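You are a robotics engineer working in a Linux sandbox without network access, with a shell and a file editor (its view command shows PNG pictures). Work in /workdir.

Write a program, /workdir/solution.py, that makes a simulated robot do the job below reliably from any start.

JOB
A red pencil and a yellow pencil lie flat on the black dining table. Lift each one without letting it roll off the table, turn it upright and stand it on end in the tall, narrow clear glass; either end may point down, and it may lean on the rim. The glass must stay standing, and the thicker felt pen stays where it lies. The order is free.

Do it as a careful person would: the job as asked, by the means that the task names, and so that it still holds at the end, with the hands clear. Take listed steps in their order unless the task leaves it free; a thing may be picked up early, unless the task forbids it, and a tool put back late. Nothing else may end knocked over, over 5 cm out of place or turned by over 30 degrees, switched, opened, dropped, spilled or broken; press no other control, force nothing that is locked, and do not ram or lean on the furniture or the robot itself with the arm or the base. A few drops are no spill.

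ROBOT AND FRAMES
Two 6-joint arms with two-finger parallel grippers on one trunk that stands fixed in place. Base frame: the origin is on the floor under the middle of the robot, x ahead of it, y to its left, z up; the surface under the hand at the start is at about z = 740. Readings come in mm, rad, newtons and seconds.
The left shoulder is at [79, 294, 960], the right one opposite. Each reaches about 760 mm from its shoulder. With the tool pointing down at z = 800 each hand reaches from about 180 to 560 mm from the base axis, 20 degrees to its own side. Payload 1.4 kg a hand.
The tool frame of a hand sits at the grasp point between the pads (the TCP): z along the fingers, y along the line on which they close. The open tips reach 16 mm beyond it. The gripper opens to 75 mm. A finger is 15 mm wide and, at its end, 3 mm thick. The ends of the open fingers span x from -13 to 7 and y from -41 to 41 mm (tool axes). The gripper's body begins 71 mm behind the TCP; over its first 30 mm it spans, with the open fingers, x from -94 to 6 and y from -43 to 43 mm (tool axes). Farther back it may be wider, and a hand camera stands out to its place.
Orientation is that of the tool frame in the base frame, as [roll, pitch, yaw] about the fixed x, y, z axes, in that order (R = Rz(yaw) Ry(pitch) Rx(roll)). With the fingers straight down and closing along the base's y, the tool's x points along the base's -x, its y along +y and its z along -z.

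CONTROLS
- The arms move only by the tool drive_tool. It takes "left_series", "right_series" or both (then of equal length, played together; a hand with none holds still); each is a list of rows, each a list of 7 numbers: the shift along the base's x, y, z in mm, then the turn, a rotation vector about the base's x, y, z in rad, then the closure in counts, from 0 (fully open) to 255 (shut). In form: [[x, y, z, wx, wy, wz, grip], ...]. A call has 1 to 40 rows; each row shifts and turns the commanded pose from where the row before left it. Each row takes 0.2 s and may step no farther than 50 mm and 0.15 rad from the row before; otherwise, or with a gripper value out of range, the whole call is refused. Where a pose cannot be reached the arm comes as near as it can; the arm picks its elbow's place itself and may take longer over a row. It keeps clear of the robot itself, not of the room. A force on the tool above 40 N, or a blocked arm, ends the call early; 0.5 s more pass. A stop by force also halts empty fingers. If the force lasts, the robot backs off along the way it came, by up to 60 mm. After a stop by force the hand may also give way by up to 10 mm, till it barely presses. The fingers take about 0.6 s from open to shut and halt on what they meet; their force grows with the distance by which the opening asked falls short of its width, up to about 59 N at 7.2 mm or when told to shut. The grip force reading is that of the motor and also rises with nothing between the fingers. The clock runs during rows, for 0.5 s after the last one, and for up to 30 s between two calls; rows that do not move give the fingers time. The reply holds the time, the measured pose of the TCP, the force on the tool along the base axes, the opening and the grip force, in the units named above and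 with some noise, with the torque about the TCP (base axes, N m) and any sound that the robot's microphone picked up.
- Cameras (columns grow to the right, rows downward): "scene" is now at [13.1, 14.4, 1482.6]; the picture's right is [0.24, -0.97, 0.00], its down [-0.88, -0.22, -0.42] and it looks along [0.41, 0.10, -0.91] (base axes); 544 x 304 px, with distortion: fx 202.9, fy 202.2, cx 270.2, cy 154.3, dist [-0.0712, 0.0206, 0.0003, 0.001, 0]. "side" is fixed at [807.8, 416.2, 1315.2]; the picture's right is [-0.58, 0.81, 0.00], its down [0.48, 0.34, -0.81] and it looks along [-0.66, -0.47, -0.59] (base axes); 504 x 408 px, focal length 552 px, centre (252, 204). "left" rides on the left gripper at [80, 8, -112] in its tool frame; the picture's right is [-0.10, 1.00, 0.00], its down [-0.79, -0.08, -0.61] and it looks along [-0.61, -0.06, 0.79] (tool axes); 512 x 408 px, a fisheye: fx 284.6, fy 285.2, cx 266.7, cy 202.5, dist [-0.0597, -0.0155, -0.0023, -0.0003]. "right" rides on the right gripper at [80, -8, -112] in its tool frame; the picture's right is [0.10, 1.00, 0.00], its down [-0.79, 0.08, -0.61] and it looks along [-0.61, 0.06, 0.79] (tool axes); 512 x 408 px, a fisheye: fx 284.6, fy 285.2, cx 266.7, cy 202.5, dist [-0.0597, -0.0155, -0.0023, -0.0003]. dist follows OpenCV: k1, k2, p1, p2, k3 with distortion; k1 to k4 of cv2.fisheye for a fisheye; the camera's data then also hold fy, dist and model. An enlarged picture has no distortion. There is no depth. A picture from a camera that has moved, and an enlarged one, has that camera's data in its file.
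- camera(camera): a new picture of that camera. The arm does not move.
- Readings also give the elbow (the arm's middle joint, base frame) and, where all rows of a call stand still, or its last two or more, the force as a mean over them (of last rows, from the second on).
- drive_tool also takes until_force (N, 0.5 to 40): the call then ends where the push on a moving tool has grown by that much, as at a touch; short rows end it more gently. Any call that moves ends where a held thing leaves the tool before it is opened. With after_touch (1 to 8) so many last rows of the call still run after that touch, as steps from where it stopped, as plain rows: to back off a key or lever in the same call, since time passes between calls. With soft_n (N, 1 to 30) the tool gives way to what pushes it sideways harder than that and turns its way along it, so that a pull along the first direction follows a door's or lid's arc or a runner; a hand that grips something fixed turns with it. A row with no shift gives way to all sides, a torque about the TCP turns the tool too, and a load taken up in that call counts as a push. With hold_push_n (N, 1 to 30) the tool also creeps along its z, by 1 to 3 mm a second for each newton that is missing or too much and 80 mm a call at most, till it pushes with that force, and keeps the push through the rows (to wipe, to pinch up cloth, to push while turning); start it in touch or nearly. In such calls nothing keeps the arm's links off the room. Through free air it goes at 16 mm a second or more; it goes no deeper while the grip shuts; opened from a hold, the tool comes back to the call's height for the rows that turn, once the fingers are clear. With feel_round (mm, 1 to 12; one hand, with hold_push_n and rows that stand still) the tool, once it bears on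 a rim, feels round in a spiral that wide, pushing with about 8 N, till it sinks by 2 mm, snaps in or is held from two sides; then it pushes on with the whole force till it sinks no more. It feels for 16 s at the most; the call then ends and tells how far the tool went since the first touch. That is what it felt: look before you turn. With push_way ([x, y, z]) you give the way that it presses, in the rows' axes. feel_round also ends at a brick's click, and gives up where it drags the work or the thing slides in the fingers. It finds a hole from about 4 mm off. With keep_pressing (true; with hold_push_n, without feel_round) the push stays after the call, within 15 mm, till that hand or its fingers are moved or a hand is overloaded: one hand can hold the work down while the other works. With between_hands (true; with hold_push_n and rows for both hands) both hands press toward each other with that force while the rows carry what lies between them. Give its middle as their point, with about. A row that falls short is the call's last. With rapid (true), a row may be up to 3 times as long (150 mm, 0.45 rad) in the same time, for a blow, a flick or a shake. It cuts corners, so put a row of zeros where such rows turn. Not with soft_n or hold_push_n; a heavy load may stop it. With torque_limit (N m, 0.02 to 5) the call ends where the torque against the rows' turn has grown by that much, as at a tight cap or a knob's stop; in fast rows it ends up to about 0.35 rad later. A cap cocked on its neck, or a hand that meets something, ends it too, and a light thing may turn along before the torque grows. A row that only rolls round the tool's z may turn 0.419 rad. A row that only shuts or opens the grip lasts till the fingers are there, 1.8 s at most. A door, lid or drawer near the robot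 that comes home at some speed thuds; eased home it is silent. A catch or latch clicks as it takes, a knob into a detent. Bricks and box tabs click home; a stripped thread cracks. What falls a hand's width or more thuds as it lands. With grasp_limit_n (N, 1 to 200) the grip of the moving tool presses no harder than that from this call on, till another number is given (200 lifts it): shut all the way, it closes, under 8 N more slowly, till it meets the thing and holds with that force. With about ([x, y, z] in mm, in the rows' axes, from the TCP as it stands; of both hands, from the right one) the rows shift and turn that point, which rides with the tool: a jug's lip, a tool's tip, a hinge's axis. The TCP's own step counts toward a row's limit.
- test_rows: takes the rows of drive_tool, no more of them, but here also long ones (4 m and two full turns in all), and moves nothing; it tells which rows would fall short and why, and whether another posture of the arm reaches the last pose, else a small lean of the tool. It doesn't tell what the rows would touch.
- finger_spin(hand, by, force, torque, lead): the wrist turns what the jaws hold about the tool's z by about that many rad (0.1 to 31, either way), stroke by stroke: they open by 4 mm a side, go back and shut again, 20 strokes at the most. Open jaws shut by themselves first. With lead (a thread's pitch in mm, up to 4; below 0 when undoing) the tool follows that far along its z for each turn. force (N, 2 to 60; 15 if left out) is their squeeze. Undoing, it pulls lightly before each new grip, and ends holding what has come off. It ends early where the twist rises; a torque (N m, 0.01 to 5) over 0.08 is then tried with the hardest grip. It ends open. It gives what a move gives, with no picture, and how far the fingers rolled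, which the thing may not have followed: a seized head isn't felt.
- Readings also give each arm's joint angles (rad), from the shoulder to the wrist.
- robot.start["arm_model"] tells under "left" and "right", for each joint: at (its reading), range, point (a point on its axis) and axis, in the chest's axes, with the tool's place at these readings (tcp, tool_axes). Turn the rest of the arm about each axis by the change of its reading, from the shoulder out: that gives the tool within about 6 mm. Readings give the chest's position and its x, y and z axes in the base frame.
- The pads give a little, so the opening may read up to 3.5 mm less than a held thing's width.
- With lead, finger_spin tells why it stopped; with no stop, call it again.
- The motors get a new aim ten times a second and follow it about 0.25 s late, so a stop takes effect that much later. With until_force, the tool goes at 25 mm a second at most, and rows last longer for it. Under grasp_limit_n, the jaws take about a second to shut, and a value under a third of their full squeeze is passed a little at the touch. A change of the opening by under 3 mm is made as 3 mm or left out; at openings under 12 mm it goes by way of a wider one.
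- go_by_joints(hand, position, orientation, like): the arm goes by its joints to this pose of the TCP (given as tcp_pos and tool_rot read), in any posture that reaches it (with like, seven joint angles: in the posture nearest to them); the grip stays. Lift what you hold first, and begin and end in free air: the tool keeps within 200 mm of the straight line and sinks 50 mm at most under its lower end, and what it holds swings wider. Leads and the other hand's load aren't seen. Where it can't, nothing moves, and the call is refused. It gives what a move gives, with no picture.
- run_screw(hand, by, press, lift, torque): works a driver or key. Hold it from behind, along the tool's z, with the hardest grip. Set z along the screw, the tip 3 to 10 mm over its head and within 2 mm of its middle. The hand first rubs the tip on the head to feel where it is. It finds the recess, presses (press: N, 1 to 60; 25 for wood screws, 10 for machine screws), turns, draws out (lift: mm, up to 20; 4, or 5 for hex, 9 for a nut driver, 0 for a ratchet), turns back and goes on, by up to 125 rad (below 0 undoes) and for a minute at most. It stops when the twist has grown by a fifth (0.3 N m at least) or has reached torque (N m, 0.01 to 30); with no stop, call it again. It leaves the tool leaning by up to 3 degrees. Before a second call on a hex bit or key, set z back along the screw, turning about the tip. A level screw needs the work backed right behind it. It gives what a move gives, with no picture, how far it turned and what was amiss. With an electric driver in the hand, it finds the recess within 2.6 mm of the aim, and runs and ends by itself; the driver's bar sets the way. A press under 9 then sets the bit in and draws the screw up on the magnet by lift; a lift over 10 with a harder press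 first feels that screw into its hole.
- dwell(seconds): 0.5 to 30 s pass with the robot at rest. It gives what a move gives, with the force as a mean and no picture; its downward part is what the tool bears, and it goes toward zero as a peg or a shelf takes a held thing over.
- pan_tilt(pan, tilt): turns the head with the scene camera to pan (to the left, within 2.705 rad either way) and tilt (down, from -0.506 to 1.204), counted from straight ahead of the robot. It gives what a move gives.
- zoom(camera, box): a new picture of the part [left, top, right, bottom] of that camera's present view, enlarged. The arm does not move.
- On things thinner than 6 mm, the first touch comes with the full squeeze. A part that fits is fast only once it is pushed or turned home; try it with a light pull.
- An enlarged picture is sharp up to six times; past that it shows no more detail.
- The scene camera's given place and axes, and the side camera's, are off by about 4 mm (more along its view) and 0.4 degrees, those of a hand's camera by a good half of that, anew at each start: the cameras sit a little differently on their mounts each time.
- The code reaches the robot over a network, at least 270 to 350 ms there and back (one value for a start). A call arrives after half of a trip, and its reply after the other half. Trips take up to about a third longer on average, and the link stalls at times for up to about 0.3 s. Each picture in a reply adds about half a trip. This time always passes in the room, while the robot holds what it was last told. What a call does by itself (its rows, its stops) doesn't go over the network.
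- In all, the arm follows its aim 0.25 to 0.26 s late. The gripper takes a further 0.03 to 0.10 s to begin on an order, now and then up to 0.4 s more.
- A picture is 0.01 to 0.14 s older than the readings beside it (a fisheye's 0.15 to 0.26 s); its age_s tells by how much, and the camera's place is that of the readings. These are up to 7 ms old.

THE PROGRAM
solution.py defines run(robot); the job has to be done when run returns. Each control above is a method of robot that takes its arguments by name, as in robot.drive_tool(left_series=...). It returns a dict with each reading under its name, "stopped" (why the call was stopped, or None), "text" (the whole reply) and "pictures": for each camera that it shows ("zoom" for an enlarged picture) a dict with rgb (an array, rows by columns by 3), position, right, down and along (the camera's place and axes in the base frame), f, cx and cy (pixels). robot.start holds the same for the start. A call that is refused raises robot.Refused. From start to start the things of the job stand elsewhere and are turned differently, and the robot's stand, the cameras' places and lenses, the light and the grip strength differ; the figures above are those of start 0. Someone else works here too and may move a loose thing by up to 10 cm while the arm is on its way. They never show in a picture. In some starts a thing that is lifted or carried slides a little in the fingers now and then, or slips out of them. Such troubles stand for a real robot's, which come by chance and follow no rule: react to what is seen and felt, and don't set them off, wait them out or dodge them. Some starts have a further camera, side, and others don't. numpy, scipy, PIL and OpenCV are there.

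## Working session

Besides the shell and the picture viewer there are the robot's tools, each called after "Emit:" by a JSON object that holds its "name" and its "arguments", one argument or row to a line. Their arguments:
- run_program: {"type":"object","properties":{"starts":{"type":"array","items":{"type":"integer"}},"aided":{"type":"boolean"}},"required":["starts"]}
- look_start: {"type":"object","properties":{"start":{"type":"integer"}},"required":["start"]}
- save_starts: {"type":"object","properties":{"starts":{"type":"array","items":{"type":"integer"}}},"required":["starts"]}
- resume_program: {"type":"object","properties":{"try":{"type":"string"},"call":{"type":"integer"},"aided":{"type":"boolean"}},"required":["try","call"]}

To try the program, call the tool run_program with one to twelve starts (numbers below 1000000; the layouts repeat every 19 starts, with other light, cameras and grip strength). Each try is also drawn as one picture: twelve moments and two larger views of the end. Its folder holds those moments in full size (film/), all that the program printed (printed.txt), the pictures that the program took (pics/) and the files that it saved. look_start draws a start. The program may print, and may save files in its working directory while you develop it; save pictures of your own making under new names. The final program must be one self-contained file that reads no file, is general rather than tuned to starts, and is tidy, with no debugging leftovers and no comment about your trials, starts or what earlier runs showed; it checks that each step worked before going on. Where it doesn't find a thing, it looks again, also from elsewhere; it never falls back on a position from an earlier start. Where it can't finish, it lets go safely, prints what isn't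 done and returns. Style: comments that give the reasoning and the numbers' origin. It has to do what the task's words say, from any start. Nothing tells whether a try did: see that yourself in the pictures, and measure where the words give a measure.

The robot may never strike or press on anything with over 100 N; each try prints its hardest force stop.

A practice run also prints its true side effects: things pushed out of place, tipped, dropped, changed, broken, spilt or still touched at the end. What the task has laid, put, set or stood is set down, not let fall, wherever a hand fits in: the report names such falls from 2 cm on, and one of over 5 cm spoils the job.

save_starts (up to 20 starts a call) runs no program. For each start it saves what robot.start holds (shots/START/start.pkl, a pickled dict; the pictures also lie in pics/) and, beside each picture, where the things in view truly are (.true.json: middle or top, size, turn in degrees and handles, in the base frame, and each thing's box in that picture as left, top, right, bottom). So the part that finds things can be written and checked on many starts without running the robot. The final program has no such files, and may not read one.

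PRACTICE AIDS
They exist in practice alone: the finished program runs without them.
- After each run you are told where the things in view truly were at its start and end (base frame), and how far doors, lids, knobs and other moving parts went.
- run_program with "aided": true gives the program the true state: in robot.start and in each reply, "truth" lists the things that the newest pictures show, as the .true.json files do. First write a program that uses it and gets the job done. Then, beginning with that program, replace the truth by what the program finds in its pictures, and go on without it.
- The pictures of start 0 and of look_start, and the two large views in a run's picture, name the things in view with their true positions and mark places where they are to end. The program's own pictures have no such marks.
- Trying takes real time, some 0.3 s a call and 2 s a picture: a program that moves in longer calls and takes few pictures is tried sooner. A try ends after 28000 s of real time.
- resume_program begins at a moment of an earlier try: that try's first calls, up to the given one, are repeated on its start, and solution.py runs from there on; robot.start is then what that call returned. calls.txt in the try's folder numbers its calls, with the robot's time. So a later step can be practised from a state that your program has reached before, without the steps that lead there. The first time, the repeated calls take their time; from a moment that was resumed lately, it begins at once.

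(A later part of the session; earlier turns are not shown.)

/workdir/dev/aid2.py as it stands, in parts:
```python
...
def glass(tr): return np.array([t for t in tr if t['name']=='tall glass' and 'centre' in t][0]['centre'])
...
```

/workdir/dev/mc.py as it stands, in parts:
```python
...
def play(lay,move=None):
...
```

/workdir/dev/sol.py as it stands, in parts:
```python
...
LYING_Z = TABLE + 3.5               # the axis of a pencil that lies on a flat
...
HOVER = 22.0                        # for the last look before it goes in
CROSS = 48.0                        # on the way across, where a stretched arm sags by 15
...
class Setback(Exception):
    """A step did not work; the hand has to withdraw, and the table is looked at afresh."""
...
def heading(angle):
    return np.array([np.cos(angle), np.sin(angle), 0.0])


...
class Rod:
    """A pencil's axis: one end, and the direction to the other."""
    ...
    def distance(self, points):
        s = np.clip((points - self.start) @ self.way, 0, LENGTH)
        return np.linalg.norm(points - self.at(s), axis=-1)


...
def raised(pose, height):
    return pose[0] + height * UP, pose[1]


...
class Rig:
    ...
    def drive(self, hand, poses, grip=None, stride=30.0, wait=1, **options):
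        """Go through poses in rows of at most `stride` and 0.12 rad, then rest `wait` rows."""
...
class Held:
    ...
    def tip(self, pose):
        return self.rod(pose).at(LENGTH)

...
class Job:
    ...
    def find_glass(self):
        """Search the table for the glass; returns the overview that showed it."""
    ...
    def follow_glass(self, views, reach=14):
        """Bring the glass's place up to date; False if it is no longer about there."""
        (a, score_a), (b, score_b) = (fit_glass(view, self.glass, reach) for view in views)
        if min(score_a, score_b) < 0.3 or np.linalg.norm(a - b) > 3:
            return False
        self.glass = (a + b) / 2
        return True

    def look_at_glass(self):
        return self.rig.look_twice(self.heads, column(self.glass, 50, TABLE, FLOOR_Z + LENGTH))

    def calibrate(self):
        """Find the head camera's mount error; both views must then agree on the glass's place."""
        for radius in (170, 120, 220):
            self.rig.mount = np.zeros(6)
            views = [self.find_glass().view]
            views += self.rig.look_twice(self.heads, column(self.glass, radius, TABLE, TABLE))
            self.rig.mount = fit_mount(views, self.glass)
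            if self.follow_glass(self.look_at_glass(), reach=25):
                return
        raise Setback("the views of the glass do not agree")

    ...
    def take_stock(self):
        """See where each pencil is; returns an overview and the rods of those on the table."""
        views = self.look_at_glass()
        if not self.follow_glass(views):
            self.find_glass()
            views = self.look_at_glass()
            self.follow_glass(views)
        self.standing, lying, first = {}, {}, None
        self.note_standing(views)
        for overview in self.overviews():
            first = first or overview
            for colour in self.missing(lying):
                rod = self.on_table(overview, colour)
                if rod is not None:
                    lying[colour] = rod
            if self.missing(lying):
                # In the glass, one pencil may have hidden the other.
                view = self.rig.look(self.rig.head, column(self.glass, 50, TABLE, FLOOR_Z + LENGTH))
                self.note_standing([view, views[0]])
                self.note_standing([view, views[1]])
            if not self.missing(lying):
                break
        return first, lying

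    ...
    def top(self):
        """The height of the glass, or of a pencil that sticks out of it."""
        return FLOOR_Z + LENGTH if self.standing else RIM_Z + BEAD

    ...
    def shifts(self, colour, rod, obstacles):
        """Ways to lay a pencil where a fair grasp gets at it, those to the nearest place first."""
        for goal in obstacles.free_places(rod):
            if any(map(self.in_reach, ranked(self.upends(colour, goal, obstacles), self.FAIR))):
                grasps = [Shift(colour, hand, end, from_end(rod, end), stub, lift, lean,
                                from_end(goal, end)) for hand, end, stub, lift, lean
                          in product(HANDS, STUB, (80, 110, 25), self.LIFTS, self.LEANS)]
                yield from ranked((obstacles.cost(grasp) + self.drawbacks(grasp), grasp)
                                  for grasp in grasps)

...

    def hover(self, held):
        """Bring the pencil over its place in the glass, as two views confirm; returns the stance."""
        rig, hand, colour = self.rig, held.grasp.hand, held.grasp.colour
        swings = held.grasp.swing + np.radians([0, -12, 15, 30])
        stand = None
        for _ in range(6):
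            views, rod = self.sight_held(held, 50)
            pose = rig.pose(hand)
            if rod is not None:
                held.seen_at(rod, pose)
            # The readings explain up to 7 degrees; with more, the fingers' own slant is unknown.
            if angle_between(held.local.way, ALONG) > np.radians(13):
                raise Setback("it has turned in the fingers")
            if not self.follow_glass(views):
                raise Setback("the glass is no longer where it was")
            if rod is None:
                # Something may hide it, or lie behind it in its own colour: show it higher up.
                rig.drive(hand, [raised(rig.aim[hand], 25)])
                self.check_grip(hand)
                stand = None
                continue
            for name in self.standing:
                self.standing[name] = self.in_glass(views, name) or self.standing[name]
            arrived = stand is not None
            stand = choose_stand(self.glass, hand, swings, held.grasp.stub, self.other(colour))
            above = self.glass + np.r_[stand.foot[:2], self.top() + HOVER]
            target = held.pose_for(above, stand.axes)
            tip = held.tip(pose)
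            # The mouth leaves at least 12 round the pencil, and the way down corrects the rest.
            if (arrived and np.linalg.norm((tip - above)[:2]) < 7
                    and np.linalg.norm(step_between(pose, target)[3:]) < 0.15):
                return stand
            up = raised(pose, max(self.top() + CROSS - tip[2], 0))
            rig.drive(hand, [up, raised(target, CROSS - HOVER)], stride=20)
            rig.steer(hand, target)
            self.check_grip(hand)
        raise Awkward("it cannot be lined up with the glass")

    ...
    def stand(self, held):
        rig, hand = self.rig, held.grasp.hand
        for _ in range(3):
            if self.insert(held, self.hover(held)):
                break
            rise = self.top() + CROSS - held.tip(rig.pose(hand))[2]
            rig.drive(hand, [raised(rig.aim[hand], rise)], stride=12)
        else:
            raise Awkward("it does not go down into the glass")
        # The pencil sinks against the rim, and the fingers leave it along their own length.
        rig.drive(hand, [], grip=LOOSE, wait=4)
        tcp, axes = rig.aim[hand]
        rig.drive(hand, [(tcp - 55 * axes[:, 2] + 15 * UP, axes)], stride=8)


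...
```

```bash
cd /workdir; python - <<'E'
p='/workdir/dev/sol.py'; s=open(p).read()
def rep(a,b):
    global s
    assert s.count(a)==1,(s.count(a),a)
    s=s.replace(a,b)
rep('''                raise Setback("the glass is no longer where it was")
''','''                # Someone has moved the glass: rise clear of it, wherever it is, and search.
                self.rise(held, CROSS + 20)
                views, pose, stand = self.regain_glass(), rig.pose(hand), None
''')
rep('''            rise = self.top() + CROSS - held.tip(rig.pose(hand))[2]
            rig.drive(hand, [raised(rig.aim[hand], rise)], stride=12)
''','''            self.rise(held, CROSS)
''')
rep('''    def hover(self, held):''','''    def rise(self, held, height):
        """Lift the pencil straight up until its lower end is that far above the glass."""
        rig, hand = self.rig, held.grasp.hand
        lacking = self.top() + height - held.tip(rig.aim[hand])[2]
        rig.drive(hand, [raised(rig.aim[hand], max(lacking, 0))], stride=20, wait=0)

    def hover(self, held):''')
rep('''            tip = held.tip(pose)
            # The mouth leaves at least 12 round the pencil, and the way down corrects the rest.
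            if (arrived and np.linalg.norm((tip - above)[:2]) < 7''','''            # The mouth leaves at least 12 round the pencil, and the way down corrects the rest.
            if (arrived and np.linalg.norm((held.tip(pose) - above)[:2]) < 7''')
rep('''            up = raised(pose, max(self.top() + CROSS - tip[2], 0))
            rig.drive(hand, [up, raised(target, CROSS - HOVER)], stride=20)
''','''            self.rise(held, CROSS)
            rig.drive(hand, [raised(target, CROSS - HOVER)], stride=20)
''')
rep('''        if not self.follow_glass(views):
            self.find_glass()
            views = self.look_at_glass()
            self.follow_glass(views)
''','''        if not self.follow_glass(views):
            views = self.regain_glass()
''')
rep('''    def calibrate(self):''','''    def regain_glass(self):
        """Find a glass that has been moved; returns two views of it."""
        self.find_glass()
        views = self.look_at_glass()
        if not self.follow_glass(views):
            raise Setback("the views of the glass do not agree")
        return views

    def calibrate(self):''')
open(p,'w').write(s)
E
(OMP_NUM_THREADS=1 timeout 500 python dev/mc.py 1 60 > dev/mc1.txt &  OMP_NUM_THREADS=1 timeout 500 python dev/mc.py 2 60 > dev/mc2.txt; wait); cat dev/mc1.txt dev/mc2.txt | sed 's#/l40/0.0##g; s#/sw60##g'
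```

```text
(370, 165, 444, 21) red [ 59. -19.] 13 moved U:y/r/s/st25/sw45 U:r/l/b/st15 4 3s
(420, 115, 409, -28) yellow [-82.  43.] -3 U:r/l/b/st15 moved U:y/r/s/st25 3 4s
(470, 165, 512, 19) red [88. 15.] 1 moved U:y/r/s/st25/sw45 S:r/l/b/st80->[500. 161.] U:r/l/b/st15 5 6s
(420, 165, 562, 19) yellow [ 16. -67.] -1 moved U:y/r/b/st15 U:r/l/b/st15 3 3s
(420, 165, 490, -5) yellow [-53.  37.] -7 U:r/l/b/st15 moved U:y/r/s/st25 3 4s
(370, 215, 411, 73) red [-15.  75.] 14 moved U:y/r/s/st25/sw45 S:r/l/b/st110/l40/0.14->[370. 211.] U:r/l/b/st15 5 6s
(420, 215, 567, 72) red [-13. -78.] -7 U:y/r/b/st15 moved U:r/l/b/st15 3 4s
(420, 215, 567, 72) yellow [ 77. -15.] -12 moved U:r/l/b/st15 U:y/r/s/st25/l40/0.14 3 3s
(420, 165, 465, 24) yellow [-74. -14.] -13 U:r/l/b/st15 moved U:y/r/s/st25 3 4s
(370, 115, 446, -27) red [-78.  -5.] 8 moved U:r/l/b/st15 U:y/r/s/st25 3 3s
(370, 215, 411, 73) yellow [ 36. -78.] 9 U:r/l/b/st15 moved U:y/r/b/st15 3 4s
(420, 165, 432, 21) yellow [ 21. -60.] -13 U:r/l/b/st15 moved U:y/r/b/st15 3 4s
(470, 115, 493, -31) red [ 61. -72.] -1 moved U:y/r/s/st25/sw45 S:r/l/b/st25/l190/0.0->[500. 111.] U:r/l/b/st15 14 7s
(470, 165, 512, 19) yellow [84.  4.] 7 U:r/l/b/st15 moved U:y/r/s/st25/sw45 4 4s
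(420, 165, 465, 24) red [-13.  63.] 4 moved U:y/r/s/st25/sw45 S:r/l/b/st80->[420. 161.] U:r/l/b/st15 5 6s
(420, 165, 432, 21) red [ 60. -14.] -1 moved U:r/l/b/st15 U:y/r/s/st25 3 3s
(370, 115, 446, -27) red [-72.  38.] -14 moved U:y/r/s/st25/sw45 U:r/l/s/st25 3 3s
(370, 165, 444, 21) red [ 81. -45.] 12 moved U:y/r/s/st25/sw45 S:r/l/b/st25/l190/0.0->[460. 161.] U:r/l/b/st15 14 7s
(470, 115, 513, -31) red [ 3. 90.] -9 moved U:y/r/s/st25/sw45 U:r/l/s/st25/l110/0.14 3 3s
(420, 165, 432, 21) red [85. 35.] -10 moved U:y/r/s/st25/sw45 S:r/l/b/st80->[480. 161.] U:r/l/b/st15 5 6s
(420, 165, 488, 17) yellow [-35.  79.] -10 U:r/l/b/st15 moved U:y/r/s/st25 3 4s
(420, 115, 478, -33) yellow [67.  2.] -2 U:r/l/b/st15 moved U:y/r/s/st25 3 4s
(470, 165, 512, 19) yellow [-48. -54.] 7 U:r/l/b/st15 moved U:y/r/b/st15 3 4s
(370, 165, 444, 21) red [-85.  39.] 4 moved U:y/r/s/st25/sw45 U:r/l/s/st25 3 3s
(470, 115, 513, -31) red [-43.  67.] -9 moved U:y/r/s/st25/sw45 U:r/l/s/st25/l110/0.0 3 3s
(420, 215, 567, 72) red [ 3. 66.] -13 U:y/r/b/st15 moved U:r/l/s/st25 3 4s
(470, 165, 540, -5) yellow [  7. -86.] -11 U:r/l/b/st15 moved U:y/r/b/st15 3 4s
(420, 165, 488, 17) yellow [-75.  40.] -1 U:r/l/b/st15 moved U:y/r/s/st25 3 4s
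(420, 115, 409, -28) yellow [-40.  44.] -9 U:r/l/b/st15 moved U:y/r/s/st25 3 4s
(370, 215, 420, 68) yellow [-27.  64.] 2 U:r/l/b/st15 moved U:y/r/s/st25 3 4s
(420, 165, 488, 17) red [ 14. -90.] 8 moved U:y/r/s/st25/sw45 U:r/l/b/st15 11 4s
(420, 215, 567, 72) red [ 75. -43.] 0 U:y/r/b/st15 moved U:r/l/b/st15 3 4s
(420, 115, 478, -33) yellow [-64.   5.] -11 U:r/l/b/st15 moved U:y/r/s/st25 3 4s
(470, 165, 540, -5) red [ 15. -67.] 8 moved U:r/l/b/st15 U:y/r/s/st25 3 3s
(420, 165, 562, 19) red [58. 79.] -3 U:y/r/b/st15 moved U:r/l/s/st25 3 4s
(420, 215, 567, 72) yellow [ 35. -50.] 7 moved U:y/r/b/st15 U:r/l/b/st15 3 3s
(420, 165, 486, 18) yellow [-51.  41.] 10 U:r/l/b/st15 moved U:y/r/s/st25 3 4s
(420, 115, 478, -33) yellow [ 82. -13.] 6 U:r/l/b/st15 moved U:y/r/s/st25 3 4s
(470, 165, 512, 19) red [-26.  68.] 13 moved U:y/r/s/st25/sw45 S:r/l/b/st110->[440. 161.] U:r/l/b/st15 5 6s
(420, 165, 490, -5) yellow [89. -7.] -4 U:r/l/b/st15 moved U:y/r/s/st25 3 4s
(420, 165, 432, 21) red [-53.  49.] 0 moved U:y/r/s/st25/sw45 S:r/l/b/st80->[360. 161.] U:r/l/b/st15 5 6s
(370, 215, 411, 73) yellow [-99.   4.] -6 U:r/l/b/st15 moved U:y/r/s/st25 3 4s
(370, 165, 444, 21) red [-60.  23.] 12 moved U:y/r/s/st25/sw45 U:r/l/s/st25/l190/0.14 3 3s
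(370, 215, 420, 68) yellow [-33.  94.] -7 U:r/l/b/st15 moved S:y/r/b/st110/l190/0.14->[ 340. -125.] U:y/r/s/st25 64 9s
(470, 115, 493, -31) red [-72. -56.] 4 moved U:r/l/b/st15 U:y/r/s/st25 3 3s
(420, 165, 465, 24) yellow [  4. -56.] -2 U:r/l/b/st15 moved U:y/r/b/st15 3 4s
(420, 165, 465, 24) yellow [-60.   9.] -8 U:r/l/b/st15 moved U:y/r/s/st25 3 4s
(420, 165, 488, 17) red [-69.  59.] 3 moved U:y/r/s/st25/sw45 U:r/l/s/st25 3 4s
(370, 115, 446, -27) red [ -9. -82.] -6 moved U:r/l/b/st15 U:y/r/s/st25 3 3s
(370, 115, 446, -27) red [-0. 58.] 14 moved U:y/r/s/st25/sw45 S:r/l/b/st80->[370. 111.] U:r/l/b/st15 6 7s
(370, 215, 420, 68) red [ 12. -78.] 3 moved U:y/r/s/st25/sw45 U:r/l/b/st15/l190/0.0 3 3s
(420, 115, 478, -33) yellow [33. 79.] 2 U:r/l/b/st15 moved U:y/r/s/st25 5 4s
(470, 165, 512, 19) yellow [ 59. -18.] 0 U:r/l/b/st15 moved U:y/r/s/st25 3 4s
(420, 215, 567, 72) yellow [-14. -66.] -11 moved U:y/r/b/st15 U:r/l/b/st15 3 4s
(370, 215, 411, 73) yellow [29. 57.] 1 U:r/l/b/st15 moved U:y/r/s/st25 3 4s
(370, 115, 446, -27) yellow [ 94. -26.] 9 U:r/l/b/st15 moved S:y/r/b/st110->[ 460. -225.] U:y/r/s/st25 5 8s
(370, 115, 446, -27) red [ 55. -80.] -14 moved U:y/r/s/st25/sw45 S:r/l/b/st25/l40/0.14->[430. 111.] U:r/l/b/st15 8 7s
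(470, 115, 513, -31) yellow [-38.  46.] 3 U:r/l/b/st15 moved U:y/r/s/st25 3 4s
(370, 215, 411, 73) yellow [-6. 68.] -12 U:r/l/b/st15 moved None 241 34s
(420, 165, 562, 19) red [-48. -67.] -14 U:y/r/b/st15 moved U:r/l/b/st15 3 4s
(420, 165, 432, 21) yellow [-27.  87.] -12 U:r/l/b/st15 moved None 134 24s
(370, 115, 446, -27) red [ -9. -63.] -13 moved U:r/l/b/st15 U:y/r/s/st25 3 3s
(420, 115, 478, -33) yellow [-44. -67.] -10 U:r/l/b/st15 moved U:y/r/b/st15 3 4s
(420, 215, 567, 72) yellow [-36. -65.] 4 moved U:y/r/b/st15 U:r/l/b/st15 3 3s
(470, 165, 540, -5) red [-30. -66.] -9 moved U:r/l/b/st15 U:y/r/s/st25 3 3s
(370, 115, 446, -27) yellow [-95.  -7.] 8 U:r/l/b/st15 moved U:y/r/b/st15 3 4s
(420, 165, 490, -5) yellow [ 68. -35.] 6 U:r/l/b/st15 moved S:y/r/b/st110->[ 480. -175.] U:y/r/s/st25 5 7s
(420, 165, 486, 18) yellow [51. 39.] 12 U:r/l/b/st15 moved U:y/r/s/st25 3 4s
(470, 165, 512, 19) red [-78. -52.] -2 moved U:r/l/b/st15 U:y/r/s/st25 3 3s
(370, 165, 444, 21) red [-70. -60.] -0 moved U:r/l/b/st15 U:y/r/s/st25 3 3s
(470, 115, 513, -31) red [-42.  67.] -9 moved U:y/r/s/st25/sw45 U:r/l/s/st25/l110/0.0 3 3s
(420, 115, 409, -28) yellow [84. 21.] -1 U:r/l/b/st15 moved U:y/r/s/st25 3 4s
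(420, 115, 409, -28) red [ 37. -62.] 14 moved U:y/r/s/st25/sw45 None 112 22s
(420, 165, 562, 19) red [  7. -73.] -9 U:y/r/b/st15 moved U:r/l/b/st15 3 4s
(470, 115, 513, -31) yellow [ 30. -52.] -1 U:r/l/b/st15 moved S:y/r/b/st110->[ 500. -225.] U:y/r/s/st25 5 7s
(420, 115, 478, -33) yellow [-57. -53.] 13 U:r/l/b/st15 moved U:y/r/b/st15 3 4s
(420, 165, 562, 19) red [-74. -37.] 0 U:y/r/b/st15 moved U:r/l/b/st15 3 4s
(420, 115, 478, -33) red [13. 85.] 2 moved U:y/r/s/st25/sw45 S:r/l/b/st110->[420. 111.] U:r/l/b/st15 5 6s
(470, 115, 513, -31) yellow [-28.  93.] 9 U:r/l/b/st15 moved U:y/r/s/st25 3 4s
(470, 115, 513, -31) yellow [-16.  53.] 10 U:r/l/b/st15 moved U:y/r/s/st25 3 4s
(370, 165, 444, 21) yellow [93. 35.] -2 U:r/l/b/st15 moved U:y/r/s/st25 3 4s
(420, 115, 409, -28) yellow [69. 22.] -4 U:r/l/b/st15 moved U:y/r/s/st25 3 4s
(420, 165, 562, 19) red [62.  3.] -9 U:y/r/b/st15 moved S:r/l/b/st80->[480. 161.] U:r/l/b/st15 10 7s
(420, 165, 562, 19) yellow [-27.  78.] -6 moved U:r/l/b/st15 U:y/r/s/st25 6 3s
(420, 165, 486, 18) red [ 56. -14.] -9 moved U:r/l/b/st15 U:y/r/s/st25 3 3s
(420, 165, 490, -5) red [  7. -57.] -9 moved U:r/l/b/st15 U:y/r/s/st25 3 3s
(470, 115, 513, -31) yellow [-47. -83.] 11 U:r/l/b/st15 moved U:y/r/b/st15 3 4s
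(420, 115, 409, -28) red [94. 32.] 3 moved U:y/r/s/st25/sw45 S:r/l/b/st80->[480. 111.] U:r/l/b/st15 11 7s
(420, 165, 490, -5) yellow [-3. 83.] -3 U:r/l/b/st15 moved U:y/r/s/st25 3 4s
(370, 165, 444, 21) yellow [ 31. -87.] 1 U:r/l/b/st15 moved U:y/r/b/st15 3 4s
(470, 165, 512, 19) red [-82.  55.] 3 moved U:y/r/s/st25/sw45 U:r/l/s/st25 3 3s
(370, 215, 411, 73) red [91. 26.] 2 moved U:y/r/s/st25/sw45 S:r/l/b/st80->[460. 211.] U:r/l/b/st15 5 6s
(470, 115, 513, -31) red [28. 75.] -6 moved U:y/r/s/st25/sw45 S:r/l/b/st110->[500. 111.] U:r/l/b/st15 5 7s
(370, 165, 444, 21) yellow [96.  2.] 5 U:r/l/b/st15 moved U:y/r/s/st25 3 4s
(370, 165, 444, 21) yellow [-4. 76.] 10 U:r/l/b/st15 moved U:y/r/s/st25 3 4s
(420, 115, 478, -33) yellow [ 95. -20.] -8 U:r/l/b/st15 moved S:y/r/b/st110->[ 480. -225.] U:y/r/s/st25 5 7s
(420, 165, 465, 24) red [-55.  67.] -12 moved U:y/r/s/st25/sw45 U:r/l/s/st25 3 4s
(420, 215, 567, 72) yellow [-71. -44.] 6 moved U:y/r/b/st15 U:r/l/b/st15 3 4s
(370, 115, 446, -27) red [ 3. 62.] -3 moved U:y/r/s/st25/sw45 S:r/l/b/st110->[370. 111.] U:r/l/b/st15 5 7s
(370, 215, 420, 68) red [ 84. -21.] 7 moved U:y/r/s/st25/sw45 U:r/l/b/st15/l190/0.0 3 3s
(370, 215, 420, 68) red [-7. 66.] -2 moved U:y/r/s/st25/sw45 S:r/l/b/st80->[370. 211.] U:r/l/b/st15 5 7s
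(420, 165, 465, 24) yellow [-57. -80.] -10 U:r/l/b/st15 moved U:y/r/b/st15 3 4s
(420, 165, 488, 17) red [-34. -69.] 12 moved U:r/l/b/st15 U:y/r/s/st25 3 3s
(470, 115, 493, -31) yellow [ 47. -86.] -15 U:r/l/b/st15 moved U:y/r/b/st15/l40/0.14 7 4s
(420, 165, 486, 18) red [-13. -95.] -7 moved U:r/l/b/st15 U:y/r/s/st25 3 4s
(420, 115, 409, -28) red [ 5. 58.] 7 moved U:y/r/s/st25/sw45 S:r/l/b/st80->[420. 111.] U:r/l/b/st15 5 7s
(470, 165, 512, 19) yellow [-21. -64.] -0 U:r/l/b/st15 moved U:y/r/b/st15 3 4s
(470, 115, 493, -31) red [ 3. 76.] -4 moved U:y/r/s/st25/sw45 S:r/l/b/st110/l40/0.14->[470. 111.] U:r/l/b/st15 5 7s
(470, 165, 540, -5) yellow [-62.  10.] 9 U:r/l/b/st15 moved U:y/r/b/st15 3 4s
(470, 115, 513, -31) red [ -7. -67.] -15 moved U:r/l/b/st15 U:y/r/s/st25 3 3s
(370, 215, 411, 73) red [ 60. -17.] -10 moved U:y/r/s/st25/sw45 U:r/l/b/st15 3 3s
(420, 115, 478, -33) yellow [-81. -57.] 14 U:r/l/b/st15 moved U:y/r/b/st15 3 4s
(420, 165, 432, 21) red [ 2. 82.] -2 moved U:y/r/s/st25/sw45 S:r/l/b/st110->[420. 161.] U:r/l/b/st15 5 7s
(420, 165, 465, 24) yellow [57. 25.] -4 U:r/l/b/st15 moved U:y/r/s/st25 3 4s
(420, 215, 567, 72) yellow [33. 46.] 4 moved U:r/l/b/st15 U:y/r/s/st25 3 3s
(470, 115, 493, -31) yellow [ 3. 79.] -2 U:r/l/b/st15 moved U:y/r/s/st25 5 4s
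(420, 165, 432, 21) red [ 65. -29.] 4 moved U:y/r/s/st25/sw45 S:r/l/b/st25->[480. 161.] U:r/l/b/st15 8 6s
(420, 165, 488, 17) yellow [ 77. -31.] -10 U:r/l/b/st15 moved S:y/r/b/st110->[ 480. -175.] U:y/r/s/st25 5 7s
(420, 165, 490, -5) yellow [34. 53.] -6 U:r/l/b/st15 moved U:y/r/s/st25 3 4s
(420, 165, 486, 18) red [-65.  18.] -2 moved U:y/r/s/st25/sw45 U:r/l/s/st25/l110/0.0 3 3s
```

```bash
cd /workdir; sed -i 's/(80, 110, 25), self.LIFTS/(80, 110, 135, 25), self.LIFTS/' dev/sol.py; cat > dev/mc2.py <<'E'
from mc import *
sol.print=lambda *a:None
for lay,c,d,a in (((370, 215, 411, 73),'yellow',[-6,68],-12),((420, 165, 432, 21),'yellow',[-27,87],-12),((420, 115, 409, -28),'red',[37,-62],14),((370, 215, 420, 68),'yellow',[-33,94],-7),((370, 215, 411, 73),'yellow',[0,100],-12),((370, 215, 420, 68),'yellow',[5,100],0),((420, 165, 432, 21),'red',[45,-90],12),((420, 165, 432, 21),'red',[-25,-95],12),((470, 165, 512, 19),'red',[5,-99],0)):
    x0,y0,gx,gy=lay; w=heading(np.radians(-90+a)); r=Rod(np.array([x0+d[0],y0-340*(c=='yellow')+d[1],LYING_Z])-80*w,w)
    print(lay,c,d,a,'%.0f'%r.distance(np.array([gx,gy,LYING_Z])),*play(lay,(c,r)),flush=True)
E
cd dev; OMP_NUM_THREADS=1 timeout 550 python mc2.py
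```

```text
(370, 215, 411, 73) yellow [-6, 68] -12 60 U:r/l/b/st15/l40/0.0/sw60 moved S:y/r/b/st135/l40/0.0->[ 370. -125.] U:y/r/s/st25/l40/0.0/sw60 28 8s
(420, 165, 432, 21) yellow [-27, 87] -12 38 U:r/l/b/st15/l40/0.0/sw60 moved None 134 24s
(420, 115, 409, -28) red [37, -62] 14 66 moved U:y/r/s/st25/l40/0.0/sw45 None 112 23s
(370, 215, 420, 68) yellow [-33, 94] -7 76 U:r/l/b/st15/l40/0.0/sw60 moved S:y/r/b/st135/l40/0.14->[ 340. -125.] U:y/r/s/st25/l40/0.0/sw60 45 8s
(370, 215, 411, 73) yellow [0, 100] -12 31 U:r/l/b/st15/l40/0.0/sw60 moved None 128 33s
(370, 215, 420, 68) yellow [5, 100] 0 47 U:r/l/b/st15/l40/0.0/sw60 moved U:y/r/s/st25/l40/0.0/sw60 3 4s
(420, 165, 432, 21) red [45, -90] 12 44 moved U:y/r/s/st25/l40/0.0/sw45 None 24 23s
(420, 165, 432, 21) red [-25, -95] 12 26 moved U:y/r/s/st25/l40/0.0/sw45 None 74 24s
(470, 165, 512, 19) red [5, -99] 0 37 moved U:y/r/s/st25/l40/0.0/sw45 S:r/l/b/st25/l40/0.14->[470. 161.] U:r/l/b/st15/l40/0.0/sw60 5 6s
```

```bash
cd /workdir; ls; ls dev runs; wc dev/sol.py dev/wrap.py; cat dev/wrap.py
```

```text
dev
pics
runs
shots
solution.py
start0
dev:
aid1.py
aid2.py
aid3.py
aid4.py
data.py
kin.py
lib0.py
m_left.png
m_right.png
m_scene.png
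m_side.png
mc.py
mc1.txt
mc2.py
mc2.txt
mont.py
mounts.pkl
show.py
sol.py
sol_v1.py
t.png
t1.py
t10.py
t11.py
t12.py
t13.py
t14.py
t15.py
t16.py
t17.py
t18.py
t19.py
t2.py
t3.py
t4.py
t5.py
t6.py
t7.py
t8.py
t9.py
tr.py
vis.py
wrap.py

runs:
002_start0
003_start0
004_start0
005_start101
005_start102
005_start103
005_start104
005_start105
005_start106
005_start107
005_start108
005_start109
005_start110
005_start111
005_start112
006_start113
006_start114
006_start115
006_start116
006_start117
006_start118
006_start119
006_start120
006_start121
006_start122
006_start123
006_start124
007_start103
007_start113
007_start117
007_start120
007_start123
007_start124
008_start103
008_start113
008_start114
008_start116
008_start117
008_start120
008_start123
008_start124
009_start125
009_start126
009_start127
009_start128
 1346  8077 64002 dev/sol.py
   32    74   879 dev/wrap.py
 1378  8151 64881 total


_run = run


def run(robot):
    import pickle, sys
    log = [("start", {}, dict(robot.start), [])]

    class Proxy:
        start = robot.start
        Refused = robot.Refused

        def __getattr__(self, name):
            def call(**kw):
                stack, f = [], sys._getframe(1)
                while f is not None and f.f_code.co_name != "run":
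                    stack.append(f.f_code.co_name)
                    f = f.f_back
                try:
                    reply = getattr(robot, name)(**kw)
                except robot.Refused as e:
                    log.append((name, kw, {"refused": str(e)}, stack[::-1]))
                    raise
                log.append((name, kw, dict(reply), stack[::-1]))
                return reply
            return call

    try:
        _run(Proxy())
    finally:
        pickle.dump(log, open("log.pkl", "wb"))
```

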